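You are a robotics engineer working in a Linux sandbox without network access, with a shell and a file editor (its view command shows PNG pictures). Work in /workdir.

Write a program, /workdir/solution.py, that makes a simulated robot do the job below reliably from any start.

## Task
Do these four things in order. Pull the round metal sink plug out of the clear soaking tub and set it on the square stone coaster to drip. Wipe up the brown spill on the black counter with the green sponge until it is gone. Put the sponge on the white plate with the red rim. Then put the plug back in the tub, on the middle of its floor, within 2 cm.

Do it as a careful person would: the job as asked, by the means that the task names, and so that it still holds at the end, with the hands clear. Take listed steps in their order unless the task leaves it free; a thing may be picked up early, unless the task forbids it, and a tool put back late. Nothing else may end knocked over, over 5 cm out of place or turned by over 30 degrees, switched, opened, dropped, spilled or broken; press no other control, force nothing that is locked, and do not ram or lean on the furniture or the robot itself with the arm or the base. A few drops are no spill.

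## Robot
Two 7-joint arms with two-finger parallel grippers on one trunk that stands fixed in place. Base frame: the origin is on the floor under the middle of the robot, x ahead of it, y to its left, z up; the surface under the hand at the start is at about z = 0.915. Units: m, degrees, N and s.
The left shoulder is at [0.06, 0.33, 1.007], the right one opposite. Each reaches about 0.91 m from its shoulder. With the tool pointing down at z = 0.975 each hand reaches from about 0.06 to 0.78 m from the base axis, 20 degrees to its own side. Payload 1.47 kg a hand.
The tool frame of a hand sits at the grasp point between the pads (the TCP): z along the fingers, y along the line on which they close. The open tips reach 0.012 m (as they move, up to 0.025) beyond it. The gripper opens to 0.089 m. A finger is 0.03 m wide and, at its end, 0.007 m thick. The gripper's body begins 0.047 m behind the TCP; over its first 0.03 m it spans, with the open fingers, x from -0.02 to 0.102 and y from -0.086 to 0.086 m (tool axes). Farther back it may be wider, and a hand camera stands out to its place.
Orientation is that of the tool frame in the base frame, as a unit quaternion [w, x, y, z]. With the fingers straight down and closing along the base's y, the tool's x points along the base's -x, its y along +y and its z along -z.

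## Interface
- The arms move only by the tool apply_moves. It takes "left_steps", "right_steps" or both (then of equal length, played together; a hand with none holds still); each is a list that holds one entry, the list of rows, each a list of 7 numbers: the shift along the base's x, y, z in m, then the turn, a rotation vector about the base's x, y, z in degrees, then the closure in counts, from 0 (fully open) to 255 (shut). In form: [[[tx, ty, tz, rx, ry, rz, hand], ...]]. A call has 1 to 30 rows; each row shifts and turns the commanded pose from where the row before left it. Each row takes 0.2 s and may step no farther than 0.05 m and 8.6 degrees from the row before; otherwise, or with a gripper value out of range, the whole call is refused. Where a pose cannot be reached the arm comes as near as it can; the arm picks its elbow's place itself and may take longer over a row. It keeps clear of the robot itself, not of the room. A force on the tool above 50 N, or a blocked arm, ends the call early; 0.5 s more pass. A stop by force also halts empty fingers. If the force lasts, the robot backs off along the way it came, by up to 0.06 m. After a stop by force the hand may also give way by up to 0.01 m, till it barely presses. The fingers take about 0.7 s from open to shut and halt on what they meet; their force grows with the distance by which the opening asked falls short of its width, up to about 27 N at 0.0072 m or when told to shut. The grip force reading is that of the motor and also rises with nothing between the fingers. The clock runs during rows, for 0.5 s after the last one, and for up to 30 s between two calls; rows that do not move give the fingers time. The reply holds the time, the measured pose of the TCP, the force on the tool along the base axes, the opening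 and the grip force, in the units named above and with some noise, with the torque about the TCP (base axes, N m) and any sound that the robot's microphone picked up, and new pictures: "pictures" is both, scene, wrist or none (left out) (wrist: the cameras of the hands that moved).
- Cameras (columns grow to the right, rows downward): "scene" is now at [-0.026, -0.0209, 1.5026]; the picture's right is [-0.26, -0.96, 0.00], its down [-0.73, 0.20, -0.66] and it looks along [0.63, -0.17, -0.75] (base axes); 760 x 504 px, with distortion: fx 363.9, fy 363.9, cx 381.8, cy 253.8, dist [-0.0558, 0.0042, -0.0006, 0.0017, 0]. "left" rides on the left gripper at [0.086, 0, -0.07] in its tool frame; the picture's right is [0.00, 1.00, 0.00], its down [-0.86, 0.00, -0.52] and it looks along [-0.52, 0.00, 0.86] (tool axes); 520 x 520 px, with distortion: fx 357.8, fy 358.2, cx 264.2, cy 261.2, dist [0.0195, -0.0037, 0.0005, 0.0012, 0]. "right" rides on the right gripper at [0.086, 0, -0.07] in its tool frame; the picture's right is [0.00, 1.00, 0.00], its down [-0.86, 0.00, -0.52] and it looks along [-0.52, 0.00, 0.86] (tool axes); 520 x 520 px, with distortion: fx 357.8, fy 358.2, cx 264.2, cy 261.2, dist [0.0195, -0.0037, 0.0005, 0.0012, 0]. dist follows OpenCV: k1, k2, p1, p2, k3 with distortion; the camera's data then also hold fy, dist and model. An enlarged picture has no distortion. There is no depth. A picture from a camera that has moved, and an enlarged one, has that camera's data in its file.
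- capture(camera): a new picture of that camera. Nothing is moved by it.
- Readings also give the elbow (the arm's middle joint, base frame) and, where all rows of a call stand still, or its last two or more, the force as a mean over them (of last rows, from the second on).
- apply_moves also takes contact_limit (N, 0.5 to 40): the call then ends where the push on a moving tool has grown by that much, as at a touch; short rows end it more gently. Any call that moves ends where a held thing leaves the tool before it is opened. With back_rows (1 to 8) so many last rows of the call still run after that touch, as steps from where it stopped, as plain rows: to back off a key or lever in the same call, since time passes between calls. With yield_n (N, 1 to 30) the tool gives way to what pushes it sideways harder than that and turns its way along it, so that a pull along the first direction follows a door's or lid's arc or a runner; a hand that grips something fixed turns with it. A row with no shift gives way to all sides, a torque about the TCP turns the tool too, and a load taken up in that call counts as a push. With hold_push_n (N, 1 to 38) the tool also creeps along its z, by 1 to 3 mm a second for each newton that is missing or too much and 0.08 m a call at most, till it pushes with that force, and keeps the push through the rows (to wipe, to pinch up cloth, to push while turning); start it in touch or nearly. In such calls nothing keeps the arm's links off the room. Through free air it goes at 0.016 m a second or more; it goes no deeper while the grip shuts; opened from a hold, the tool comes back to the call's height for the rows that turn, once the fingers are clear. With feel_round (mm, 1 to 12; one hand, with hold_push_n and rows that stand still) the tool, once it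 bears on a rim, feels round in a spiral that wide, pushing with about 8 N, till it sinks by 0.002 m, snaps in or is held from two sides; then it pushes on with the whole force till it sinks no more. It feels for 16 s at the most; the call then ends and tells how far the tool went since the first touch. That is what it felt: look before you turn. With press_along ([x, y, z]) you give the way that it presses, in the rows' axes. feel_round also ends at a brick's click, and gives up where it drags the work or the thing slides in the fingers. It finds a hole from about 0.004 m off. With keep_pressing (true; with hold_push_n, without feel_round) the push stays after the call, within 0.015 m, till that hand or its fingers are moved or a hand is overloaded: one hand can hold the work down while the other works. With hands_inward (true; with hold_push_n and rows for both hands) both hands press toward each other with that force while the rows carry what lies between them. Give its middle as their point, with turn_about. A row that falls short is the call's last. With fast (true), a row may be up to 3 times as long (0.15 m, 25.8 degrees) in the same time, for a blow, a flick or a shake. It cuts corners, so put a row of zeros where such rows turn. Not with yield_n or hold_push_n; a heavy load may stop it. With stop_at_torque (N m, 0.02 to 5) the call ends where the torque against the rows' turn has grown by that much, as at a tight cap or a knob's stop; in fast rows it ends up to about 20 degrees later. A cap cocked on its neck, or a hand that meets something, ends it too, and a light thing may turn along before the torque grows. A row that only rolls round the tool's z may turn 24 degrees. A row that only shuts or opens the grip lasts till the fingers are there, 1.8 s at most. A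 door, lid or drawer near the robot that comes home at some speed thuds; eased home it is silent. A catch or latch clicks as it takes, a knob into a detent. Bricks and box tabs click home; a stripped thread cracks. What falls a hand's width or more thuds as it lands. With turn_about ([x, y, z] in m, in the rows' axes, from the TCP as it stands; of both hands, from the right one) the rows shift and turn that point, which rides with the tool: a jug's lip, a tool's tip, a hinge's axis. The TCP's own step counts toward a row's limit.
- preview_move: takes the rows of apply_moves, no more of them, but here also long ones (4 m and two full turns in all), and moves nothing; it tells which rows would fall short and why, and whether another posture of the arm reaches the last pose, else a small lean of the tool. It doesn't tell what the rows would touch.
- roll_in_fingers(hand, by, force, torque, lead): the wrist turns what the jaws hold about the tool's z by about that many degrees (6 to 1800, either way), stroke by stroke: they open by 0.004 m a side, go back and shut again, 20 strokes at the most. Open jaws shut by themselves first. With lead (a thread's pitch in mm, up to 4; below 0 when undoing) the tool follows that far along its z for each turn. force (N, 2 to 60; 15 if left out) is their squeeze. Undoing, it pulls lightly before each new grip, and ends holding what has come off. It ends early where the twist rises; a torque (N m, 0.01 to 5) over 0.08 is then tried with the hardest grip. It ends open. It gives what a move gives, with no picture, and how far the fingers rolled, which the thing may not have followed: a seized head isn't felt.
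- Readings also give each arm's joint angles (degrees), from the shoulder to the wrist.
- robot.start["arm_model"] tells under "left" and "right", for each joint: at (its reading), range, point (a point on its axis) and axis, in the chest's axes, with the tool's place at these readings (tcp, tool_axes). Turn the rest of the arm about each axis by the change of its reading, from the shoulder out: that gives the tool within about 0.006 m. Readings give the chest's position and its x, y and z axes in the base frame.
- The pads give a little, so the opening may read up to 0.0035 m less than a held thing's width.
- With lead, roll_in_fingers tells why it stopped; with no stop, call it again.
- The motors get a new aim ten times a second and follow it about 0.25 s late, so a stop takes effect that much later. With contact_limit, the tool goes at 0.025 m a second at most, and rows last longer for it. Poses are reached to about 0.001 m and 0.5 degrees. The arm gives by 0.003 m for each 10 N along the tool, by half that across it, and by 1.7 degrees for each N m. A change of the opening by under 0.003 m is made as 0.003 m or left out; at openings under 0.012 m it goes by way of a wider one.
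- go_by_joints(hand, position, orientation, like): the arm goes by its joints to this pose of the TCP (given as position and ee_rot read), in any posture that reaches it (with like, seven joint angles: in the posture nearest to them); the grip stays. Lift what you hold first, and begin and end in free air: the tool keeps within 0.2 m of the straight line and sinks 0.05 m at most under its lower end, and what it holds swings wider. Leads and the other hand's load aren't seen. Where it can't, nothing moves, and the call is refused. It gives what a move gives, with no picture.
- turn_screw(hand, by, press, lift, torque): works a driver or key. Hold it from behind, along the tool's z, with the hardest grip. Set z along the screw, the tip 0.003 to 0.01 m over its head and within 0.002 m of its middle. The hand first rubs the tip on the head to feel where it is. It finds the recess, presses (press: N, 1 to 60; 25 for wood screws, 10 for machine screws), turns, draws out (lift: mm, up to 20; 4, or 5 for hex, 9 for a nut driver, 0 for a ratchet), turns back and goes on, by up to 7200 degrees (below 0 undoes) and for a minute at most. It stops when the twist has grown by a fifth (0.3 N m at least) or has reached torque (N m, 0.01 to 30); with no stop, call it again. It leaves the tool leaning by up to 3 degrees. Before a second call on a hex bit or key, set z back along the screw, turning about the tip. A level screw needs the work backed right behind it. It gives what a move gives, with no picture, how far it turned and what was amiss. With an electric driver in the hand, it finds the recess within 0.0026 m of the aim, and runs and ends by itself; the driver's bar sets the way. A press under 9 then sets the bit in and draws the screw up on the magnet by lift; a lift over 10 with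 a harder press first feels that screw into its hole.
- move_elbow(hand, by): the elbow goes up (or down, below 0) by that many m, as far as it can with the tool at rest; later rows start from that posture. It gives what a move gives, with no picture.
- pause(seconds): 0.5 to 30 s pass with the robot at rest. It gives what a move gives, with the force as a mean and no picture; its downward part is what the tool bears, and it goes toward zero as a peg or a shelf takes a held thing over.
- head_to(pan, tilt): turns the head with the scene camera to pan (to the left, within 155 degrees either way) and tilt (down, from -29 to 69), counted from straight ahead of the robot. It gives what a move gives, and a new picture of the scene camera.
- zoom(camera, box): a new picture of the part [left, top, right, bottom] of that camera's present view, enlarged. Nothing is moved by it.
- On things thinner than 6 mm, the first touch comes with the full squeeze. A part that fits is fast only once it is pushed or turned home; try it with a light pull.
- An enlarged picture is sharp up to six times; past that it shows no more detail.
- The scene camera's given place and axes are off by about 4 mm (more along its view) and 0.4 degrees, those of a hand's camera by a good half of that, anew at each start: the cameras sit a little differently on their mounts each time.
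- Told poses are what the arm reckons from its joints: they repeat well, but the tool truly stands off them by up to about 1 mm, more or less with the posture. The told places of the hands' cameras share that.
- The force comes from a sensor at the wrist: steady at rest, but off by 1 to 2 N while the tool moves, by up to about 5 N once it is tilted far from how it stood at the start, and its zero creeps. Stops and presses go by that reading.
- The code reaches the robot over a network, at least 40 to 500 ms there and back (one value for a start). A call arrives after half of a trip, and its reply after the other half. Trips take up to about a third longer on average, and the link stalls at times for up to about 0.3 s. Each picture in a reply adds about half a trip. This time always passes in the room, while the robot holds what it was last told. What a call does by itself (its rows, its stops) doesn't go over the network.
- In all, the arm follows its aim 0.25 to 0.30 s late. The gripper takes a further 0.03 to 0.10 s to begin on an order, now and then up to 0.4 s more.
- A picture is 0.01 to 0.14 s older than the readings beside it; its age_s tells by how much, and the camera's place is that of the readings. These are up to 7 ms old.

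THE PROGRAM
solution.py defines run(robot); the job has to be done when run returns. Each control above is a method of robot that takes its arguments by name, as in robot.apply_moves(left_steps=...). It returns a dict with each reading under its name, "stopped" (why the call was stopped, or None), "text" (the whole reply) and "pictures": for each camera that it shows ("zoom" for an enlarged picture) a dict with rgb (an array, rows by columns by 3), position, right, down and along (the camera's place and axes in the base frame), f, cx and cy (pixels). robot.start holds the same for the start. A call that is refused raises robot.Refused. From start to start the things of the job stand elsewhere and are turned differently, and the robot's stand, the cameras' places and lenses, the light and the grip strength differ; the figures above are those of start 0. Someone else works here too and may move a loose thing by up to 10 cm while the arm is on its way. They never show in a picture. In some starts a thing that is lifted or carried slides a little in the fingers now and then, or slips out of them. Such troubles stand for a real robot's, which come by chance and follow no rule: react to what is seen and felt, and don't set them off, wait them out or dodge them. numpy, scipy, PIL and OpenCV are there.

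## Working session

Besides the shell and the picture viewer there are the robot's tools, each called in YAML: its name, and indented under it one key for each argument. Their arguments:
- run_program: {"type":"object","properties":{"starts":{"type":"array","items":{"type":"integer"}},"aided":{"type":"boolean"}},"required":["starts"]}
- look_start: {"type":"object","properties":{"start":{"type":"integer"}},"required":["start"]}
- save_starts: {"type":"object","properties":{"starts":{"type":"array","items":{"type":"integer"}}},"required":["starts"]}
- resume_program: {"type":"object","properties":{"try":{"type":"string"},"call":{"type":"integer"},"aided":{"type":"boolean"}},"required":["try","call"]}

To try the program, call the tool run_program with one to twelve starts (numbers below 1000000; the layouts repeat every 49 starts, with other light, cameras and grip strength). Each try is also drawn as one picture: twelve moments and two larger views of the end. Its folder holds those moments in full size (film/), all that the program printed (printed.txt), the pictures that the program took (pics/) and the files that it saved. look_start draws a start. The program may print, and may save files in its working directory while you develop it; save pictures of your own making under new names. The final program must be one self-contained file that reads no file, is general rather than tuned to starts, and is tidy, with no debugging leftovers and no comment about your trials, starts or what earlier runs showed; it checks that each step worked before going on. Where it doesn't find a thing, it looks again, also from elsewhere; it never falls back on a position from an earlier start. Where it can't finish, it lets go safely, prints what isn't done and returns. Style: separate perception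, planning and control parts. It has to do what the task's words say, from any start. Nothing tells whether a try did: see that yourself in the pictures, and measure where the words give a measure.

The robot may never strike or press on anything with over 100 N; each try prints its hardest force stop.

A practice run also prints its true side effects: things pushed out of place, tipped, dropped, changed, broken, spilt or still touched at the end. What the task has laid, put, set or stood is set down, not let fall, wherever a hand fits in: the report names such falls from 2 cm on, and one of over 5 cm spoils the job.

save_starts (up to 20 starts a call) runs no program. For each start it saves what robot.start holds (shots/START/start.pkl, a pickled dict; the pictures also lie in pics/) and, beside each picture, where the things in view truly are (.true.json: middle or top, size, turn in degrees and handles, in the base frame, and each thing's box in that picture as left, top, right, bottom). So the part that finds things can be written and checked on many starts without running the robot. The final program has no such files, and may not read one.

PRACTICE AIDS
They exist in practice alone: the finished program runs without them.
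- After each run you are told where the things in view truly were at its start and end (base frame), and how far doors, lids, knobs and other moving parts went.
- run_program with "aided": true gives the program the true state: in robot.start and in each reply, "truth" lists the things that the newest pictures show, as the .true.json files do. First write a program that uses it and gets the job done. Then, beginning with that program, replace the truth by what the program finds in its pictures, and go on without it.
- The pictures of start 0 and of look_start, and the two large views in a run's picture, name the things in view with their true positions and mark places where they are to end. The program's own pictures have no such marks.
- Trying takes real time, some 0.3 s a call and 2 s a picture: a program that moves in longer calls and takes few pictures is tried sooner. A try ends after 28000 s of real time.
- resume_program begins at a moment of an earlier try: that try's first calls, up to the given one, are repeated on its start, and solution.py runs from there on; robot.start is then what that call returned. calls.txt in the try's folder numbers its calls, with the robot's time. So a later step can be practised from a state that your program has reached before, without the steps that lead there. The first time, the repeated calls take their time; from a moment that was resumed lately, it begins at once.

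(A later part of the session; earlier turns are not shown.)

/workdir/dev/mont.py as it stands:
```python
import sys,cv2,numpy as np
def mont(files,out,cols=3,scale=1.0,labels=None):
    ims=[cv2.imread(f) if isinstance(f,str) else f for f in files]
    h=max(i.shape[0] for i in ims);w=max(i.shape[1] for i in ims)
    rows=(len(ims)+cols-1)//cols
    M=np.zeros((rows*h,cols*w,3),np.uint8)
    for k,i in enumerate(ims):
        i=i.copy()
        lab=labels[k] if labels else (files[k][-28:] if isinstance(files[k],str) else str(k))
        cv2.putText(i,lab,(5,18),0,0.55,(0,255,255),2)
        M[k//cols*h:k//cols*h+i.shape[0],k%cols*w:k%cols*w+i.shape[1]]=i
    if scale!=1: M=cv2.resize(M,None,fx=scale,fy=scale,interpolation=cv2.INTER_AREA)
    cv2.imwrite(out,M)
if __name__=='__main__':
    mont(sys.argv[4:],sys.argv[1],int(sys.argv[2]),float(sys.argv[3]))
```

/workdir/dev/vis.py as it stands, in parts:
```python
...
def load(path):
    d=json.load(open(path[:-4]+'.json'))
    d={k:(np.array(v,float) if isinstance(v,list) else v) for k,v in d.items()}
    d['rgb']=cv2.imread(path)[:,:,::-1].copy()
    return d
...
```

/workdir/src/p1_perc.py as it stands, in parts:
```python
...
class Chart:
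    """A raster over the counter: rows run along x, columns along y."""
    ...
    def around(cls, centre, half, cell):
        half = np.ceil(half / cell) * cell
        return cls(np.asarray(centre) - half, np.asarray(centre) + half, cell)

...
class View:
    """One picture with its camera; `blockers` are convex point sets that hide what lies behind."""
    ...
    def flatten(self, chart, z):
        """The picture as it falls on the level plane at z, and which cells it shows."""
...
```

run_program:
  starts: [4]
  aided: true

```text
start 4: the program ran to its end; ended at 391 s after 126 calls; force stops 0; side effects: none; picture: runs/007_start4/film.png
truly, at the start (base frame, m): plug middle [0.49, 0.02, 0.932], turned -90.0 degrees; travertine coaster middle [0.263, 0.035, 0.919], turned -175.0 degrees; green sponge middle [0.73, 0.23, 0.93]; side plate middle [0.336, -0.347, 0.925], turned -167.0 degrees; soak tub top [0.49, 0.02, 0.919], turned -90.0 degrees; soaking tub middle [0.49, 0.02, 0.945], turned -90.0 degrees; nut dish middle [0.53, -0.21, 0.938], turned -90.0 degrees; pecan in its shell middle [0.595, -0.385, 0.931], turned -90.0 degrees; pecan in its shell middle [0.595, -0.417, 0.931], turned -83.0 degrees
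truly, at the end (base frame, m): plug middle [0.488, 0.019, 0.932], turned -97.0 degrees; travertine coaster middle [0.263, 0.035, 0.919], turned -175.0 degrees; green sponge middle [0.335, -0.346, 0.936]; side plate middle [0.336, -0.347, 0.925], turned -167.0 degrees; soak tub top [0.49, 0.02, 0.919], turned -90.0 degrees
truly, parts that move: citrus press lever turns from 0 (shut) to 92 (open) degrees: 0 at the start, 0 to 0 on the way, 0 at the end

   FIND v21 sponge near [0.336, -0.351] foot 0.921 -> [0.335, -0.347] yaw 112 score 0.96 err [0, -1] 
Done: putting the sponge on the plate.
  #108 t348 l n12  p[0.2647, 0.0324, 1.0681] F[0.0, -0.6, 0.7] w0.0440 ff0.0 q4 123 q7 -8 el[-0.02, 0.35, 1.29] 
   FIND v22 coaster near [0.263, 0.034] foot 0.915 -> [0.263, 0.034] yaw 4 score 0.80 err [0, -1] 
   FIND v22 plug near [0.264, 0.033] foot 0.924 -> [0.264, 0.033] yaw 0 score 0.57 err [-1, 0] 
  #110 t351 l n2  p[0.2632, 0.0336, 1.0069] F[-0.1, -0.6, 0.1] w0.0440 ff0.1 q4 132 q7 -8 el[-0.02, 0.35, 1.29] 
   FIND v23 plug near [0.264, 0.033] foot 0.924 -> [0.264, 0.033] yaw 0 score 0.54 err [-1, 0] 
  #112 t352 l n1  p[0.2647, 0.0327, 1.0086] F[0.0, -0.6, 0.7] w0.0440 ff0.0 q4 132 q7 -8 el[-0.02, 0.35, 1.29] 
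  #113 t357 l n18 {'contact_limit': 4.0} p[0.2638, 0.0326, 0.9577] F[-0.1, -0.4, 0.4] w0.0440 ff0.0 q4 139 q7 -8 el[-0.01, 0.35, 1.3] 
  #114 t358 l n2  p[0.2639, 0.033, 0.9582] F[-0.2, -0.5, 0.6] w0.0208 ff28.5 q4 139 q7 -8 el[-0.01, 0.35, 1.3] 
  #115 t360 l n2  p[0.2637, 0.0331, 0.9737] F[-0.2, -0.6, 0.4] w0.0208 ff28.5 q4 137 q7 -8 el[-0.01, 0.35, 1.3] 
  #116 t364 l n14  p[0.4903, 0.0182, 1.0255] F[-0.3, -0.5, 0.3] w0.0205 ff27.6 q4 95 q7 2 el[0.15, 0.28, 1.29] 
   FIND v24 tub near [0.49, 0.019] foot 0.915 -> [0.488, 0.02] yaw 90 score 0.81 err [-2, 0] 
  #118 t366 l n1  p[0.4875, 0.0188, 1.0248] F[-0.3, -0.7, -0.1] w0.0205 ff28.6 q4 95 q7 2 el[0.15, 0.28, 1.29] 
  #119 t372 l n28 {'contact_limit': 3.0} p[0.4874, 0.0188, 0.9533] F[0.0, -0.7, 0.9] w0.0205 ff27.9 q4 105 q7 3 el[0.16, 0.28, 1.28] touch
  #120 t374 l n2  p[0.4874, 0.0188, 0.9534] F[0.0, -0.9, 0.6] w0.0443 ff0.1 q4 105 q7 3 el[0.16, 0.28, 1.28] 
  #121 t376 l n6  p[0.4878, 0.0187, 1.062] F[-0.3, -0.6, 0.5] w0.0443 ff0.0 q4 89 q7 2 el[0.15, 0.28, 1.29] 
   FIND v25 tub near [0.488, 0.02] foot 0.915 -> [0.489, 0.019] yaw 90 score 0.88 err [-1, -1] 
   FIND v25 plug near [0.487, 0.019] foot 0.919 -> [0.486, 0.02] yaw 0 score 0.76 err [-2, 1] 
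Done: putting the plug back in the tub.
  #123 t382 l n19  p[0.1994, 0.5797, 1.2314] F[-0.1, -0.6, 0.8] w0.0443 ff0.1 q4 97 q7 -35 el[-0.08, 0.35, 1.27] 
  #124 t386 l n13  p[0.4335, 0.2374, 1.095] F[-0.4, -0.4, 1.1] w0.0883 ff0.2 q4 137 q7 -2 el[-0.07, 0.35, 1.27] 
[ WARN:0@3114.332] global loadsave.cpp:1063 imwrite_ Unsupported depth image for selected encoder is fallbacked to CV_8U.
  #126 t390 l n12  p[0.201, 0.5805, 1.2309] F[-0.4, -0.4, 0.7] w0.0883 ff0.0 q4 97 q7 -34 el[-0.08, 0.36, 1.27]
```

```bash
cd /workdir/runs/007_start4; cat printed.txt | cut -c1-190; ls
```

```text
  #1 t6 l n23  p[0.2001, 0.5791, 1.2293] F[0.2, 0.0, -0.1] w0.0888 ff0.0 q4 97 q7 -33 el[-0.08, 0.36, 1.27] 
   FIND v1 plate near None foot 0.915 -> [0.334, -0.344] yaw 0 score 0.86 err [-2, 3] 
   FIND v1 coaster near None foot 0.915 -> [0.26, 0.037] yaw 4 score 0.89 err [-3, 2] 
   FIND v1 sponge near None foot 0.915 -> [0.736, 0.235] yaw 90 score 0.59 err [6, 5] 
   FIND v1 tub near None foot 0.915 -> [0.489, 0.021] yaw 88 score 0.47 err [-1, 1] 
   FIND v2 tub near [0.489, 0.021] foot 0.915 -> [0.487, 0.024] yaw 90 score 0.49 err [-3, 4] 
   FIND v2 plug near [0.487, 0.024] foot 0.919 -> [0.492, 0.022] yaw 0 score 0.60 err [2, 2] 
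Done: finding the things.
  #4 t20 l n19  p[0.492, 0.0214, 1.0635] F[-0.1, 0.0, 0.3] w0.0440 ff0.0 q4 88 q7 2 el[0.15, 0.28, 1.28] 
   FIND v3 tub near [0.487, 0.024] foot 0.915 -> [0.49, 0.019] yaw 90 score 0.84 err [0, -1] 
   FIND v3 plug near [0.492, 0.022] foot 0.919 -> [0.488, 0.02] yaw 0 score 0.70 err [-2, 0] 
  #6 t22 l n2  p[0.4883, 0.0202, 1.0025] F[0.3, -0.2, 0.4] w0.0440 ff0.0 q4 98 q7 2 el[0.15, 0.28, 1.29] 
   FIND v4 plug near [0.488, 0.02] foot 0.919 -> [0.487, 0.021] yaw 0 score 0.59 err [-3, 1] 
  #8 t24 l n1  p[0.4877, 0.0214, 1.002] F[0.4, -0.1, -0.1] w0.0440 ff0.0 q4 99 q7 2 el[0.15, 0.28, 1.29] 
  #9 t28 l n17 {'contact_limit': 4.0} p[0.4877, 0.0213, 0.9523] F[0.5, -0.1, 0.2] w0.0440 ff0.0 q4 105 q7 2 el[0.16, 0.28, 1.28] 
  #10 t30 l n2  p[0.4877, 0.0214, 0.9528] F[0.0, -0.2, -0.1] w0.0208 ff28.2 q4 105 q7 2 el[0.16, 0.28, 1.28] 
  #11 t32 l n5  p[0.4875, 0.0214, 1.0242] F[-0.1, 0.1, -0.7] w0.0208 ff28.5 q4 96 q7 2 el[0.15, 0.28, 1.29] 
  #12 t36 l n14  p[0.2604, 0.0363, 0.9742] F[0.3, 0.3, -0.4] w0.0208 ff27.7 q4 138 q7 -8 el[-0.02, 0.35, 1.29] 
   FIND v5 coaster near [0.26, 0.037] foot 0.915 -> [0.263, 0.035] yaw 6 score 0.94 err [0, 0] 
  #14 t38 l n1  p[0.2642, 0.0352, 0.9743] F[0.0, 0.0, -0.2] w0.0208 ff27.8 q4 137 q7 -8 el[-0.01, 0.35, 1.3] 
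  #15 t40 l n10 {'contact_limit': 3.0} p[0.2628, 0.0353, 0.9574] F[0.3, 0.0, 0.5] w0.0208 ff27.8 q4 140 q7 -8 el[-0.01, 0.35, 1.3] touch
  #16 t42 l n2  p[0.2628, 0.0353, 0.9574] F[0.1, -0.3, 0.0] w0.0443 ff0.0 q4 140 q7 -8 el[-0.01, 0.35, 1.3] 
  #17 t44 l n6  p[0.2628, 0.0369, 1.0676] F[0.2, -0.1, -0.3] w0.0443 ff0.1 q4 124 q7 -9 el[-0.02, 0.36, 1.29] 
   FIND v6 coaster near [0.263, 0.035] foot 0.915 -> [0.263, 0.034] yaw 4 score 0.57 err [0, -1] 
   FIND v6 plug near [0.262, 0.035] foot 0.924 -> [0.264, 0.033] yaw 0 score 0.53 err [-1, 0] 
Done: setting the plug on the coaster.
  #19 t49 l n16  p[0.1984, 0.5798, 1.2303] F[0.5, -0.4, -0.1] w0.0443 ff0.1 q4 96 q7 -25 el[-0.1, 0.4, 1.25] 
  #21 t54 l n13  p[0.4316, 0.2429, 1.0944] F[-0.1, -0.1, -0.3] w0.0888 ff0.0 q4 138 q7 6 el[-0.07, 0.4, 1.27] 
  #23 t58 l n14  p[0.7365, 0.2344, 1.0578] F[-0.1, -0.2, 0.2] w0.0888 ff0.1 q4 44 q7 -86 el[0.29, 0.28, 1.19] 
   FIND v10 sponge near [0.736, 0.235] foot 0.915 -> [0.73, 0.228] yaw 90 score 0.93 err [0, -2] 
  #25 t61 l n2  p[0.7311, 0.2284, 0.9962] F[0.1, 0.2, 0.2] w0.0888 ff0.0 q4 46 q7 -86 el[0.3, 0.28, 1.17] 
   FIND v11 sponge near [0.73, 0.228] foot 0.915 -> [0.731, 0.229] yaw 90 score 0.95 err [1, -1] 
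  #27 t63 l n1  p[0.731, 0.2283, 0.9977] F[0.1, -0.4, 0.0] w0.0888 ff0.1 q4 45 q7 -86 el[0.3, 0.28, 1.17] 
  #28 t67 l n17 {'contact_limit': 4.0} p[0.7314, 0.2285, 0.9463] F[0.1, -0.1, 0.0] w0.0888 ff0.0 q4 50 q7 -86 el[0.31, 0.27, 1.16] 
  #29 t69 l n2  p[0.7311, 0.2284, 0.9499] F[0.3, -0.2, 3.3] w0.0421 ff7.8 q4 49 q7 -86 el[0.31, 0.28, 1.16] 
   WIPE facing -84 length 1.21 left 0.045  (0.2s)
  #30 t70 l n2  p[0.73, 0.2287, 0.9712] F[0.3, 0.0, -0.1] w0.0413 ff6.8 q4 46 q7 -86 el[0.31, 0.28, 1.16] 
  #31 t74 l n11  p[0.538, 0.1626, 0.9734] F[0.1, -0.3, -0.3] w0.0413 ff6.6 q4 108 q7 -67 el[0.14, 0.29, 1.29] 
  #32 t77 l n12 {'contact_limit': 3.0} p[0.539, 0.1622, 0.9524] F[-0.1, -0.2, 1.5] w0.0416 ff7.2 q4 110 q7 -67 el[0.14, 0.29, 1.29] touch
  #33 t84 l n30 {'hold_push_n': 6.0} p[0.5012, 0.1619, 0.9457] F[1.3, -2.5, 5.2] w0.0421 ff8.0 q4 119 q7 -64 el[0.12, 0.31, 1.3] 
  #34 t90 l n30 {'hold_push_n': 6.0} p[0.4633, 0.161, 0.9456] F[1.8, -2.9, 5.7] w0.0421 ff8.3 q4 126 q7 -60 el[0.09, 0.32, 1.3] 
  #35 t98 l n30 {'hold_push_n': 6.0} p[0.4262, 0.1598, 0.9454] F[1.4, -2.6, 5.3] w0.0421 ff7.6 q4 133 q7 -58 el[0.06, 0.34, 1.3] 
  #36 t101 l n12 {'hold_push_n': 6.0} p[0.4101, 0.3013, 0.9449] F[0.4, -3.3, 5.9] w0.0421 ff8.0 q4 142 q7 -73 el[0.01, 0.37, 1.3] 
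  #37 t102 l n2  p[0.4091, 0.3024, 0.9706] F[-0.1, -0.3, -0.2] w0.0416 ff6.9 q4 139 q7 -73 el[-0.0, 0.37, 1.3] 
  #38 t104 l n7  p[0.4416, 0.4237, 0.974] F[0.1, -0.2, 0.1] w0.0413 ff7.0 q4 131 q7 -90 el[0.03, 0.37, 1.3] 
   MESS v12 round 1 predicted 0.0447 puddles 0 dirt 0.100 cells 3104
   WIPE facing -54 length 2.30 left 0.015  (0.2s)
  #40 t108 l n10  p[0.3377, 0.2759, 0.974] F[-0.7, -0.2, 0.2] w0.0413 ff7.1 q4 149 q7 -40 el[-0.08, 0.37, 1.27] 
  #41 t112 l n12 {'contact_limit': 3.0} p[0.3385, 0.2756, 0.9521] F[-0.2, 0.0, 1.3] w0.0416 ff7.4 q4 152 q7 -40 el[-0.07, 0.37, 1.27] touch
  #42 t118 l n30 {'hold_push_n': 6.0} p[0.3637, 0.2743, 0.9453] F[1.7, -2.8, 5.6] w0.0421 ff8.0 q4 150 q7 -41 el[-0.04, 0.36, 1.28] 
  #43 t126 l n30 {'hold_push_n': 6.0} p[0.4653, 0.2009, 0.9459] F[1.7, -2.6, 5.0] w0.0421 ff8.4 q4 129 q7 -36 el[0.07, 0.33, 1.3] 
  #44 t132 l n30 {'hold_push_n': 6.0} p[0.4833, 0.2116, 0.9447] F[-1.8, 2.6, 5.8] w0.0421 ff8.2 q4 126 q7 -38 el[0.09, 0.32, 1.3] 
  #45 t139 l n30 {'hold_push_n': 6.0} p[0.4302, 0.3517, 0.9442] F[-2.1, 2.4, 6.2] w0.0421 ff8.1 q4 139 q7 -54 el[0.02, 0.35, 1.3] 
  #46 t146 l n30 {'hold_push_n': 6.0} p[0.4887, 0.3041, 0.9452] F[1.5, -2.3, 5.3] w0.0421 ff8.5 q4 128 q7 -50 el[0.08, 0.33, 1.3] 
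  #47 t153 l n30 {'hold_push_n': 6.0} p[0.5492, 0.2715, 0.945] F[1.4, -3.0, 6.0] w0.0421 ff8.8 q4 114 q7 -48 el[0.14, 0.32, 1.29] 
  #48 t156 l n12 {'hold_push_n': 6.0} p[0.4724, 0.3935, 0.9449] F[1.8, -2.3, 6.3] w0.0421 ff8.2 q4 130 q7 -61 el[0.07, 0.34, 1.3] 
  #49 t158 l n2  p[0.4703, 0.3953, 0.9702] F[0.3, -0.2, -0.1] w0.0416 ff7.1 q4 127 q7 -61 el[0.06, 0.34, 1.3] 
  #50 t159 l n3  p[0.4408, 0.4244, 0.974] F[0.1, -0.1, 0.2] w0.0413 ff6.4 q4 131 q7 -64 el[0.03, 0.34, 1.3] 
   MESS v13 round 2 predicted 0.0151 puddles 0 dirt 0.100 cells 1455
   WIPE facing -54 length 1.21 left 0.006  (0.2s)
  #52 t163 l n10  p[0.3395, 0.2737, 0.974] F[0.2, -0.4, 0.2] w0.0413 ff6.6 q4 149 q7 -44 el[-0.08, 0.35, 1.27] 
  #53 t166 l n12 {'contact_limit': 3.0} p[0.34, 0.2736, 0.9523] F[-0.3, 0.4, 1.7] w0.0416 ff6.9 q4 152 q7 -44 el[-0.07, 0.35, 1.27] touch
  #54 t173 l n30 {'hold_push_n': 6.0} p[0.3979, 0.2607, 0.9444] F[-1.9, 2.6, 6.4] w0.0421 ff7.7 q4 143 q7 -43 el[-0.0, 0.34, 1.3] 
  #55 t180 l n30 {'hold_push_n': 6.0} p[0.4456, 0.2626, 0.9447] F[-1.7, 2.1, 6.0] w0.0421 ff8.9 q4 135 q7 -44 el[0.04, 0.33, 1.3] 
  #56 t187 l n30 {'hold_push_n': 6.0} p[0.514, 0.2678, 0.9457] F[1.0, -2.8, 5.2] w0.0421 ff8.3 q4 122 q7 -46 el[0.11, 0.32, 1.3] 
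  #57 t190 l n11 {'hold_push_n': 6.0} p[0.5139, 0.3352, 0.9452] F[1.7, -2.6, 5.2] w0.0421 ff8.5 q4 123 q7 -55 el[0.1, 0.33, 1.3] 
  #58 t192 l n2  p[0.5126, 0.3369, 0.9709] F[0.1, -0.6, 0.6] w0.0416 ff7.3 q4 119 q7 -54 el[0.1, 0.33, 1.3] 
  #59 t194 l n6  p[0.44, 0.4245, 0.9737] F[0.4, -0.5, 0.4] w0.0413 ff6.7 q4 132 q7 -66 el[0.03, 0.34, 1.3] 
   MESS v14 round 3 predicted 0.0063 puddles 0 dirt 0.100 cells 126
   WIPE facing -104 length 0.59 left 0.009  (0.2s)
  #61 t198 l n7  p[0.4508, 0.2922, 0.974] F[-0.2, -0.2, 0.1] w0.0413 ff6.4 q4 131 q7 -97 el[0.04, 0.34, 1.3] 
  #62 t201 l n12 {'contact_limit': 3.0} p[0.4521, 0.2921, 0.9513] F[-0.1, -0.1, 1.8] w0.0416 ff7.2 q4 134 q7 -97 el[0.04, 0.34, 1.3] touch
  #63 t208 l n30 {'hold_push_n': 6.0} p[0.4817, 0.2601, 0.945] F[0.8, 2.2, 5.5] w0.0421 ff8.0 q4 128 q7 -94 el[0.08, 0.33, 1.3] 
  #64 t212 l n19 {'hold_push_n': 6.0} p[0.5228, 0.3406, 0.9446] F[-1.1, -3.3, 6.3] w0.0421 ff8.0 q4 121 q7 -106 el[0.11, 0.33, 1.3] 
  #65 t214 l n2  p[0.5219, 0.3429, 0.9705] F[-0.1, -0.5, -0.1] w0.0416 ff6.8 q4 118 q7 -105 el[0.11, 0.33, 1.3] 
  #66 t216 l n6  p[0.4397, 0.4245, 0.9744] F[-0.2, -0.3, 0.2] w0.0413 ff6.8 q4 131 q7 -114 el[0.03, 0.34, 1.3] 
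   MESS v15 round 4 predicted 0.0092 puddles 0 dirt 0.100 cells 324
   WIPE facing -24 length 0.83 left 0.013  (0.2s)
  #68 t220 l n11  p[0.4115, 0.23, 0.974] F[0.4, -0.3, 0.6] w0.0413 ff6.3 q4 136 q7 -13 el[0.0, 0.32, 1.3] 
  #69 t223 l n12 {'contact_limit': 3.0} p[0.4122, 0.23, 0.9523] F[-0.4, -0.5, 1.7] w0.0416 ff7.5 q4 138 q7 -12 el[0.01, 0.32, 1.3] touch
  #70 t230 l n30 {'hold_push_n': 6.0} p[0.4892, 0.252, 0.9455] F[-2.1, -2.5, 5.5] w0.0421 ff8.1 q4 126 q7 -15 el[0.09, 0.32, 1.3] 
  #71 t237 l n30 {'hold_push_n': 6.0} p[0.4824, 0.3019, 0.9457] F[2.4, -1.9, 5.2] w0.0421 ff8.4 q4 129 q7 -21 el[0.07, 0.32, 1.3] 
  #72 t240 l n10 {'hold_push_n': 6.0} p[0.3755, 0.3502, 0.9449] F[2.7, -1.6, 5.8] w0.0421 ff8.6 q4 148 q7 -28 el[-0.04, 0.32, 1.29] 
  #73 t241 l n2  p[0.3732, 0.3505, 0.9712] F[0.0, -1.1, 0.0] w0.0416 ff6.7 q4 144 q7 -28 el[-0.04, 0.32, 1.29] 
  #74 t243 l n6  p[0.4404, 0.4247, 0.9731] F[-0.2, -0.8, 0.4] w0.0413 ff6.3 q4 132 q7 -37 el[0.03, 0.33, 1.3] 
   MESS v16 round 5 predicted 0.0132 puddles 0 dirt 0.100 cells 338
   WIPE facing -54 length 0.82 left 0.010  (0.2s)
  #76 t246 l n7  p[0.3742, 0.3098, 0.9739] F[0.1, -0.4, -0.1] w0.0413 ff6.7 q4 144 q7 -50 el[-0.05, 0.34, 1.28] 
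  #77 t249 l n12 {'contact_limit': 3.0} p[0.3744, 0.31, 0.9521] F[-0.1, -0.2, 1.7] w0.0416 ff7.3 q4 147 q7 -50 el[-0.04, 0.34, 1.29] touch
  #78 t256 l n30 {'hold_push_n': 6.0} p[0.4399, 0.2822, 0.9445] F[-1.7, 1.8, 6.0] w0.0421 ff8.5 q4 136 q7 -47 el[0.03, 0.33, 1.3] 
  #79 t263 l n30 {'hold_push_n': 6.0} p[0.5032, 0.2864, 0.9454] F[0.6, -2.5, 5.1] w0.0421 ff8.3 q4 124 q7 -49 el[0.09, 0.33, 1.3] 
  #80 t266 l n9 {'hold_push_n': 6.0} p[0.4414, 0.3741, 0.945] F[1.6, -3.2, 5.4] w0.0421 ff8.0 q4 136 q7 -59 el[0.03, 0.34, 1.3] 
  #81 t267 l n2  p[0.4383, 0.3757, 0.9699] F[0.2, -0.4, 0.3] w0.0416 ff6.6 q4 133 q7 -59 el[0.03, 0.34, 1.3] 
  #82 t269 l n3  p[0.4416, 0.4247, 0.9749] F[-0.2, -0.6, 0.3] w0.0413 ff6.4 q4 131 q7 -65 el[0.03, 0.34, 1.3] 
   MESS v17 round 6 predicted 0.0098 puddles 0 dirt 0.100 cells 388
   WIPE facing -34 length 0.95 left 0.011  (0.3s)
  #84 t272 l n9  p[0.3495, 0.278, 0.9733] F[-0.1, -0.4, 0.3] w0.0413 ff6.9 q4 147 q7 -28 el[-0.07, 0.33, 1.28] 
  #85 t276 l n12 {'contact_limit': 3.0} p[0.35, 0.2788, 0.9517] F[-0.2, -0.2, 1.9] w0.0416 ff7.7 q4 151 q7 -28 el[-0.07, 0.33, 1.28] touch
  #86 t282 l n30 {'hold_push_n': 6.0} p[0.4328, 0.2688, 0.9452] F[-1.9, 1.1, 5.3] w0.0421 ff7.8 q4 138 q7 -26 el[0.03, 0.32, 1.3] 
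  #87 t289 l n30 {'hold_push_n': 6.0} p[0.4642, 0.292, 0.9442] F[-2.7, 1.4, 6.3] w0.0421 ff8.4 q4 132 q7 -29 el[0.06, 0.32, 1.3] 
  #88 t294 l n19 {'hold_push_n': 6.0} p[0.3986, 0.3592, 0.9445] F[2.5, -1.6, 6.1] w0.0421 ff7.9 q4 145 q7 -39 el[-0.02, 0.32, 1.3] 
  #89 t296 l n2  p[0.3962, 0.3601, 0.9698] F[0.1, -0.3, -0.2] w0.0416 ff6.4 q4 141 q7 -38 el[-0.02, 0.33, 1.29] 
  #90 t297 l n4  p[0.4411, 0.4247, 0.9744] F[0.1, -0.5, 0.3] w0.0416 ff6.5 q4 131 q7 -46 el[0.03, 0.33, 1.3] 
   MESS v18 round 7 predicted 0.0114 puddles 0 dirt 0.100 cells 291
   WIPE facing -84 length 0.74 left 0.010  (0.2s)
  #92 t301 l n8  p[0.4724, 0.2861, 0.9734] F[0.0, -0.2, 0.2] w0.0416 ff6.7 q4 127 q7 -78 el[0.06, 0.33, 1.3] 
  #93 t304 l n12 {'contact_limit': 3.0} p[0.4729, 0.2861, 0.9518] F[-0.3, -0.4, 2.1] w0.0416 ff6.9 q4 129 q7 -78 el[0.07, 0.33, 1.3] touch
  #94 t310 l n30 {'hold_push_n': 6.0} p[0.4285, 0.2037, 0.9452] F[1.8, -2.3, 5.0] w0.0421 ff8.0 q4 135 q7 -66 el[0.04, 0.33, 1.3] 
  #95 t318 l n30 {'hold_push_n': 6.0} p[0.3829, 0.2938, 0.9452] F[0.4, -3.1, 5.5] w0.0421 ff7.5 q4 147 q7 -77 el[-0.03, 0.34, 1.29] 
  #96 t319 l n2 {'hold_push_n': 6.0} p[0.3808, 0.3176, 0.9448] F[0.1, -3.5, 6.0] w0.0421 ff7.9 q4 147 q7 -80 el[-0.03, 0.34, 1.29] 
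  #97 t320 l n2  p[0.3794, 0.3191, 0.971] F[0.1, -0.6, 0.1] w0.0416 ff7.1 q4 144 q7 -80 el[-0.04, 0.35, 1.29] 
  #98 t322 l n7  p[0.4412, 0.4248, 0.9736] F[-0.3, -0.7, 0.5] w0.0416 ff6.8 q4 131 q7 -94 el[0.03, 0.34, 1.3] 
   MESS v19 round 8 predicted 0.0098 puddles 0 dirt 0.100 cells 361
Done: wiping up the spill.
  #100 t330 l n30  p[0.3443, -0.1053, 0.9739] F[0.1, -0.5, 0.4] w0.0416 ff6.9 q4 104 q7 -11 el[0.14, 0.26, 1.29] 
  #101 t334 l n13  p[0.3307, -0.3373, 0.9955] F[0.4, -0.8, 0.3] w0.0416 ff6.6 q4 48 q7 8 el[0.18, 0.11, 1.17] 
   FIND v20 plate near [0.334, -0.344] foot 0.915 -> [0.336, -0.349] yaw 0 score 0.79 err [0, -2] 
  #103 t336 l n1  p[0.3338, -0.3424, 0.996] F[0.2, -0.7, 0.4] w0.0416 ff7.2 q4 46 q7 8 el[0.18, 0.11, 1.16] 
  #104 t340 l n15 {'contact_limit': 3.0} p[0.3335, -0.3446, 0.9568] F[0.4, -1.1, 2.3] w0.0416 ff7.6 q4 49 q7 8 el[0.19, 0.1, 1.15] touch
  #105 t342 l n2  p[0.333, -0.3442, 0.9566] F[-0.2, -0.8, 0.3] w0.0888 ff0.0 q4 49 q7 8 el[0.19, 0.1, 1.15] 
  #106 t344 l n6  p[0.3262, -0.3245, 1.0636] F[-0.2, -0.3, 0.8] w0.0888 ff0.0 q4 42 q7 7 el[0.17, 0.12, 1.18] 
   FIND v21 plate near [0.336, -0.349] foot 0.915 -> [0.335, -0.347] yaw 0 score 0.90 err [-1, 0] 
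   FIND v21 sponge near [0.336, -0.351] foot 0.921 -> [0.335, -0.347] yaw 112 score 0.96 err [0, -1] 
Done: putting the sponge on the plate.
  #108 t348 l n12  p[0.2647, 0.0324, 1.0681] F[0.0, -0.6, 0.7] w0.0440 ff0.0 q4 123 q7 -8 el[-0.02, 0.35, 1.29] 
   FIND v22 coaster near [0.263, 0.034] foot 0.915 -> [0.263, 0.034] yaw 4 score 0.80 err [0, -1] 
   FIND v22 plug near [0.264, 0.033] foot 0.924 -> [0.264, 0.033] yaw 0 score 0.57 err [-1, 0] 
  #110 t351 l n2  p[0.2632, 0.0336, 1.0069] F[-0.1, -0.6, 0.1] w0.0440 ff0.1 q4 132 q7 -8 el[-0.02, 0.35, 1.29] 
   FIND v23 plug near [0.264, 0.033] foot 0.924 -> [0.264, 0.033] yaw 0 score 0.54 err [-1, 0] 
  #112 t352 l n1  p[0.2647, 0.0327, 1.0086] F[0.0, -0.6, 0.7] w0.0440 ff0.0 q4 132 q7 -8 el[-0.02, 0.35, 1.29] 
  #113 t357 l n18 {'contact_limit': 4.0} p[0.2638, 0.0326, 0.9577] F[-0.1, -0.4, 0.4] w0.0440 ff0.0 q4 139 q7 -8 el[-0.01, 0.35, 1.3] 
  #114 t358 l n2  p[0.2639, 0.033, 0.9582] F[-0.2, -0.5, 0.6] w0.0208 ff28.5 q4 139 q7 -8 el[-0.01, 0.35, 1.3] 
  #115 t360 l n2  p[0.2637, 0.0331, 0.9737] F[-0.2, -0.6, 0.4] w0.0208 ff28.5 q4 137 q7 -8 el[-0.01, 0.35, 1.3] 
  #116 t364 l n14  p[0.4903, 0.0182, 1.0255] F[-0.3, -0.5, 0.3] w0.0205 ff27.6 q4 95 q7 2 el[0.15, 0.28, 1.29] 
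   FIND v24 tub near [0.49, 0.019] foot 0.915 -> [0.488, 0.02] yaw 90 score 0.81 err [-2, 0] 
  #118 t366 l n1  p[0.4875, 0.0188, 1.0248] F[-0.3, -0.7, -0.1] w0.0205 ff28.6 q4 95 q7 2 el[0.15, 0.28, 1.29] 
  #119 t372 l n28 {'contact_limit': 3.0} p[0.4874, 0.0188, 0.9533] F[0.0, -0.7, 0.9] w0.0205 ff27.9 q4 105 q7 3 el[0.16, 0.28, 1.28] touch
  #120 t374 l n2  p[0.4874, 0.0188, 0.9534] F[0.0, -0.9, 0.6] w0.0443 ff0.1 q4 105 q7 3 el[0.16, 0.28, 1.28] 
  #121 t376 l n6  p[0.4878, 0.0187, 1.062] F[-0.3, -0.6, 0.5] w0.0443 ff0.0 q4 89 q7 2 el[0.15, 0.28, 1.29] 
   FIND v25 tub near [0.488, 0.02] foot 0.915 -> [0.489, 0.019] yaw 90 score 0.88 err [-1, -1] 
   FIND v25 plug near [0.487, 0.019] foot 0.919 -> [0.486, 0.02] yaw 0 score 0.76 err [-2, 1] 
Done: putting the plug back in the tub.
  #123 t382 l n19  p[0.1994, 0.5797, 1.2314] F[-0.1, -0.6, 0.8] w0.0443 ff0.1 q4 97 q7 -35 el[-0.08, 0.35, 1.27] 
  #124 t386 l n13  p[0.4335, 0.2374, 1.095] F[-0.4, -0.4, 1.1] w0.0883 ff0.2 q4 137 q7 -2 el[-0.07, 0.35, 1.27] 
[ WARN:0@3114.332] global loadsave.cpp:1063 imwrite_ Unsupported depth image for selected encoder is fallbacked to CV_8U.
  #126 t390 l n12  p[0.201, 0.5805, 1.2309] F[-0.4, -0.4, 0.7] w0.0883 ff0.0 q4 97 q7 -34 el[-0.08, 0.36, 1.27] 
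after.png
calls.txt
film
film.png
mess1.png
mess2.png
mess3.png
mess4.png
mess5.png
mess6.png
mess7.png
mess8.png
pics
printed.txt
solution.py
view001.pkl
view002.pkl
view003.pkl
view004.pkl
view005.pkl
view006.pkl
view007.pkl
view008.pkl
view009.pkl
view010.pkl
view011.pkl
view012.pkl
view013.pkl
view014.pkl
view015.pkl
view016.pkl
view017.pkl
view018.pkl
view019.pkl
view020.pkl
view021.pkl
view022.pkl
view023.pkl
view024.pkl
view025.pkl
view026.pkl
```

View /workdir/runs/007_start4/film.png

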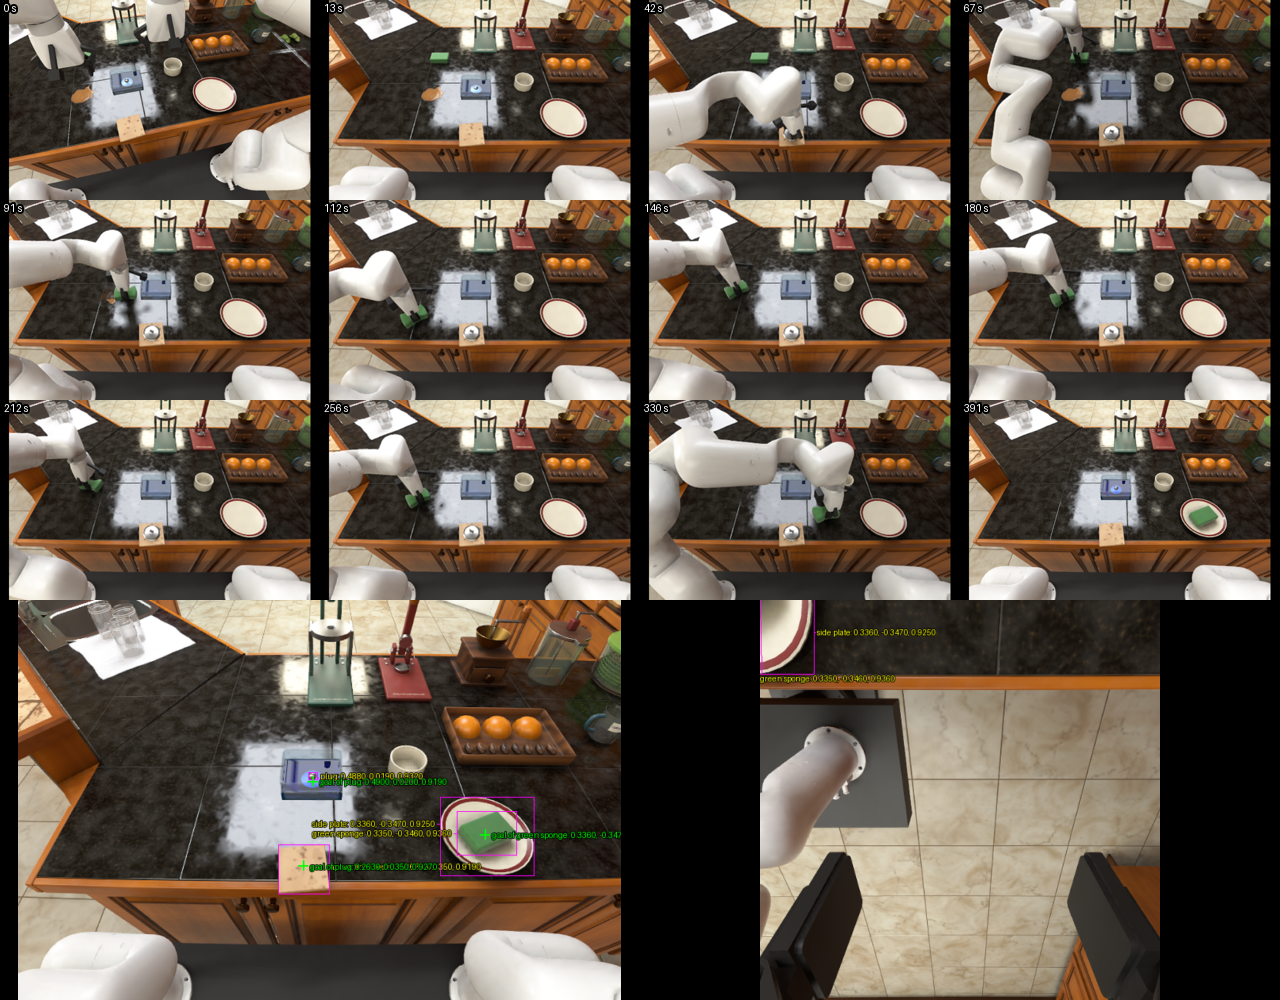

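```bash
cd /workdir; python3 dev/mont.py dev/m1.png 2 1.6 runs/007_start4/mess[1-8].png
```

```text
(no output)
```

View /workdir/dev/m1.png

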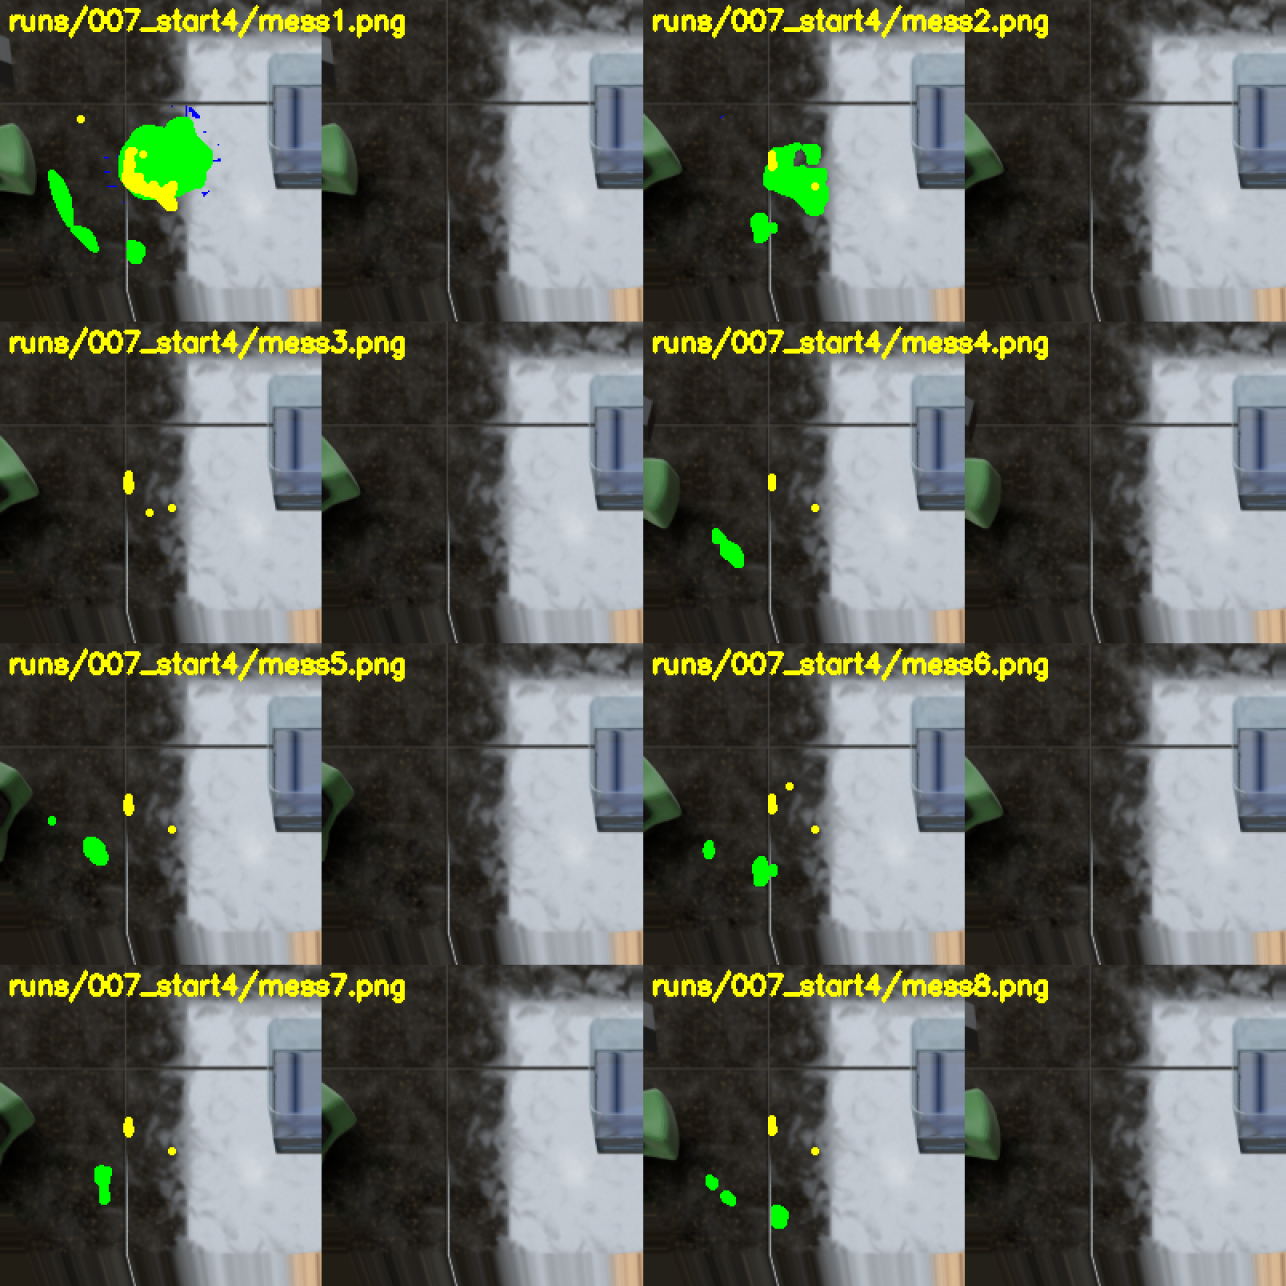

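```bash
cd /workdir/runs/007_start4; head -20 calls.txt; ls -l --time-style=full-iso view*.pkl pics | awk '{print $7,$9}' | head -70; nproc; uptime; ps aux --sort=-%cpu | head -5
```

```text
1 5.5 s apply_moves
2 7.1 s head_to
3 12.8 s zoom
4 19.5 s apply_moves
5 19.9 s zoom
6 22.2 s apply_moves
7 22.6 s zoom
8 24.0 s apply_moves
9 28.4 s apply_moves
10 30.2 s apply_moves
11 32.1 s apply_moves
12 35.9 s apply_moves
13 36.2 s zoom
14 37.9 s apply_moves
15 40.3 s apply_moves
16 41.8 s apply_moves
17 44.0 s apply_moves
18 44.3 s zoom
19 49.0 s apply_moves
20 49.4 s zoom
01:50:58.374750198 view001.pkl
01:51:17.384629935 view002.pkl
01:51:36.859106205 view003.pkl
01:51:44.487859970 view004.pkl
01:52:30.279613750 view005.pkl
01:53:03.186589849 view006.pkl
01:53:16.628795416 view007.pkl
01:53:28.733186286 view008.pkl
01:53:28.857418259 view009.pkl
01:53:42.398488342 view010.pkl
01:53:49.876796631 view011.pkl
02:00:06.663392968 view012.pkl
02:10:04.320926145 view013.pkl
02:16:43.865759990 view014.pkl
02:20:22.511711798 view015.pkl
02:24:26.168828285 view016.pkl
02:28:53.576427176 view017.pkl
02:34:13.425757991 view018.pkl
02:37:58.929726300 view019.pkl
02:39:30.134208514 view020.pkl
02:40:24.704108441 view021.pkl
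02:40:36.765599732 view022.pkl
02:40:42.679394420 view023.pkl
02:41:17.031860262 view024.pkl
02:42:03.020642811 view025.pkl
02:42:33.203249562 view026.pkl
 
 
 
00:00:00.000000000 000_left.json
00:00:00.000000000 000_left.png
00:00:00.000000000 000_right.json
00:00:00.000000000 000_right.png
00:00:00.000000000 000_scene.json
00:00:00.000000000 000_scene.png
00:00:00.000000000 003_scene.json
00:00:00.000000000 003_scene.png
00:00:00.000000000 004_zoom.json
00:00:00.000000000 004_zoom.png
00:00:00.000000000 008_zoom.json
00:00:00.000000000 008_zoom.png
00:00:00.000000000 010_zoom.json
00:00:00.000000000 010_zoom.png
00:00:00.000000000 018_zoom.json
00:00:00.000000000 018_zoom.png
00:00:00.000000000 024_zoom.json
00:00:00.000000000 024_zoom.png
00:00:00.000000000 027_zoom.json
00:00:00.000000000 027_zoom.png
00:00:00.000000000 029_left.json
00:00:00.000000000 029_left.png
00:00:00.000000000 032_zoom.json
00:00:00.000000000 032_zoom.png
00:00:00.000000000 034_zoom.json
00:00:00.000000000 034_zoom.png
00:00:00.000000000 053_zoom.json
00:00:00.000000000 053_zoom.png
00:00:00.000000000 071_zoom.json
00:00:00.000000000 071_zoom.png
00:00:00.000000000 083_zoom.json
00:00:00.000000000 083_zoom.png
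00:00:00.000000000 092_zoom.json
00:00:00.000000000 092_zoom.png
00:00:00.000000000 102_zoom.json
00:00:00.000000000 102_zoom.png
00:00:00.000000000 111_zoom.json
00:00:00.000000000 111_zoom.png
00:00:00.000000000 121_zoom.json
00:00:00.000000000 121_zoom.png
00:00:00.000000000 130_zoom.json
2
 02:43:41 up  2:16,  0 users,  load average: 0.14, 0.04, 0.01
USER       PID %CPU %MEM    VSZ   RSS TTY      STAT START   TIME COMMAND
root         1  0.2  0.3  65740 13716 ?        S<Ll 00:27   0:18 /process_api --firecracker-init --addr 0.0.0.0:2024 --max-ws-buffer-size 32768 --block-local-connections --log-vsock-port 5002 --control-vsock-port 5001 --listen-vsock-port 2024 --tcp-readiness-only --auth-required
root      1894  0.1  0.0      0     0 ?        I    02:42   0:00 [kdamond.0]
root      1893  0.0  0.0      0     0 ?        I    02:42   0:00 [kworker/1:0-cgroup_pidlist_destroy]
```

```bash
cd /workdir/dev; cat > rv.py <<'E'
import pickle, cv2, numpy as np, prog as P
def rview(run,k):
    d=pickle.load(open(f'../runs/{run}/view{k:03d}.pkl','rb')); pic=dict(d['pic']); pic['rgb']=cv2.imdecode(d['png'],1)[:,:,::-1].copy()
    v=P.View(pic,d['blockers']); v.d=d; return v
E
cat > t_film.py <<'E'
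from rv import *
from mont import mont
ch=P.Chart.around((0.47,0.235),0.14,0.001)
F={k:rview('007_start4',k).flatten(ch,0.915)[0] for k in (9,12,13,14,15,19)}
ref=F[19]; ims=[];labs=[]
for k in (9,12,13,14,15):
    a=cv2.GaussianBlur(F[k],(0,0),2.5); b=cv2.GaussianBlur(ref,(0,0),2.5)
    d=(a[...,0]-a[...,2])-(b[...,0]-b[...,2]); d-=np.median(d)
    ims.append(cv2.applyColorMap(np.clip(d*20+60,0,255).astype(np.uint8)[::-1,::-1],cv2.COLORMAP_JET)); labs.append('%d max %.1f'%(k,d[60:-60,60:-60].max()))
ims.append(np.clip(F[12]*2.5,0,255).astype(np.uint8)[::-1,::-1,::-1].copy()); labs.append('r1')
ims.append(np.clip(F[13]*2.5,0,255).astype(np.uint8)[::-1,::-1,::-1].copy()); labs.append('r2')
ims.append(np.clip(F[19]*2.5,0,255).astype(np.uint8)[::-1,::-1,::-1].copy()); labs.append('r8')
mont(ims,'m1.png',4,1.2,labs)
E
python3 t_film.py
```

```text
(no output)
```

View /workdir/dev/m1.png

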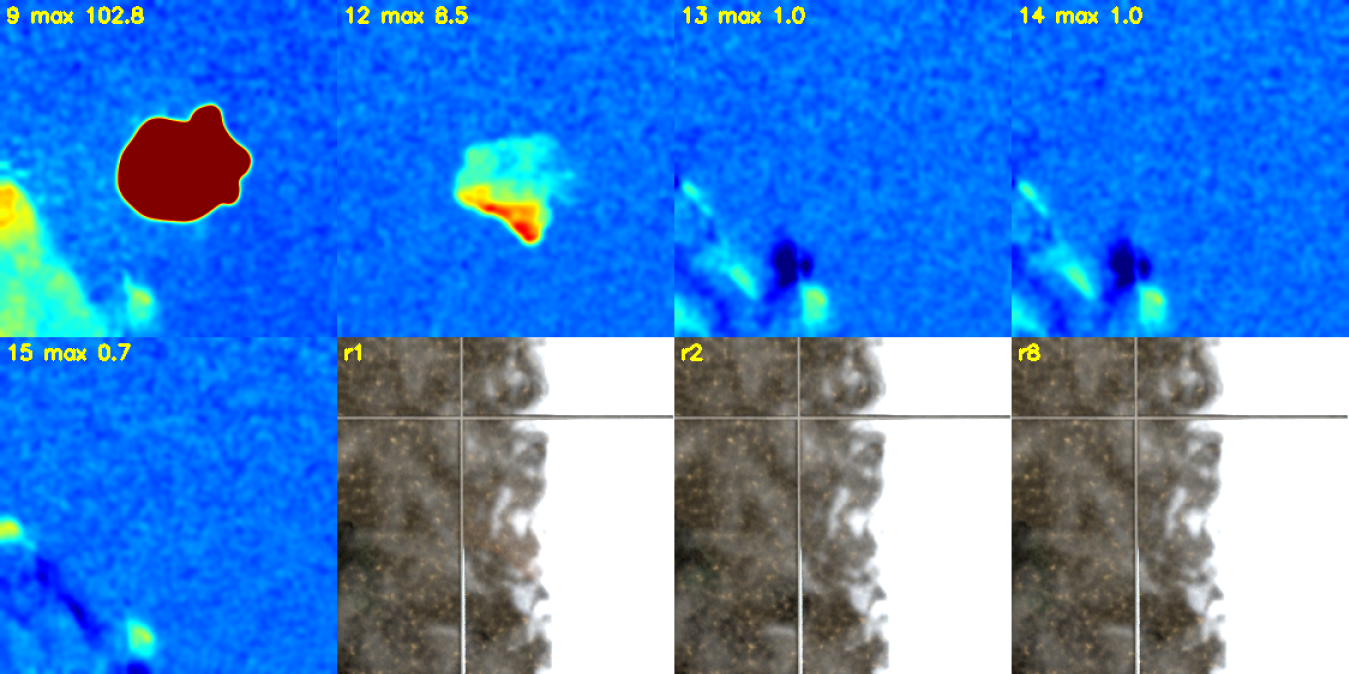

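```bash
cd /workdir/dev; cat > t_film2.py <<'E'
from rv import *
ch=P.Chart.around((0.47,0.235),0.14,0.001)
F={k:cv2.GaussianBlur(rview('007_start4',k).flatten(ch,0.915)[0],(0,0),3) for k in (9,12,13,14,15,19)}
def at(k,px,py): # px,py in the displayed 337-size tile
    i=280-int(py/1.2); j=280-int(px/1.2); return F[k][i,j].round(1), (F[k][i,j]-F[19][i,j]).round(1)
print('film',at(12,190,230),at(12,160,210),at(12,160,170),at(12,200,160))
print('shadow',at(9,140,297),at(9,10,205),at(9,40,290),at(13,113,262),at(13,65,275))
print('none',at(9,60,60),at(12,60,60),at(13,60,60),at(13,280,160),at(9,280,160))
E
python3 t_film2.py
```

```text
film (array([73.4, 68.7, 65.2], dtype=float32), array([ 4.5, -0.3, -3.3], dtype=float32)) (array([50.8, 43.1, 35. ], dtype=float32), array([ 6.5,  2.1, -0.8], dtype=float32)) (array([66.3, 65.4, 64.2], dtype=float32), array([ 1. , -0.1, -0.7], dtype=float32)) (array([67.9, 66.9, 65.7], dtype=float32), array([ 0.7, -0.2, -1. ], dtype=float32))
shadow (array([37. , 33.3, 27.2], dtype=float32), array([9.9, 8.2, 5.9], dtype=float32)) (array([41.8, 38.8, 33. ], dtype=float32), array([21.6, 19. , 15.9], dtype=float32)) (array([41.2, 37.4, 30.8], dtype=float32), array([5.4, 4.3, 2.8], dtype=float32)) (array([27.4, 24.6, 19.6], dtype=float32), array([-8. , -6.7, -4.6], dtype=float32)) (array([29.4, 25.7, 19.5], dtype=float32), array([-2.2, -2.6, -4.8], dtype=float32))
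none (array([38.1, 34.9, 29.8], dtype=float32), array([1.2, 0.8, 1. ], dtype=float32)) (array([36.8, 33.8, 28.6], dtype=float32), array([-0.2, -0.3, -0.2], dtype=float32)) (array([37. , 33.9, 28.8], dtype=float32), array([ 0. , -0.1, -0. ], dtype=float32)) (array([193.2, 200. , 208. ], dtype=float32), array([0.2, 0.2, 0.1], dtype=float32)) (array([193.7, 200.3, 208.3], dtype=float32), array([0.7, 0.5, 0.5], dtype=float32))
```

```bash
cd /workdir/dev; cat > showv.py <<'E'
import sys
from rv import *
from mont import mont
ims=[];labs=[]
for a in sys.argv[3:]:
    run,ks=a.split(':')
    for k in ks.split(','):
        v=rview(run,int(k)); im=v.rgb.copy(); e=cv2.Canny((v.clear*255).astype(np.uint8),50,100)>0; im[e]=(255,0,255)
        s=480/max(im.shape[:2]); ims.append(cv2.resize(im[:,:,::-1].astype(np.uint8),None,fx=s,fy=s,interpolation=cv2.INTER_AREA)); labs.append(run+' v'+k)
mont(ims,'m1.png',int(sys.argv[1]),float(sys.argv[2]),labs)
E
python3 showv.py 4 0.8 007_start4:2,3,4,5,6,22,23,24,25,20,21,11
```

```text
(no output)
```

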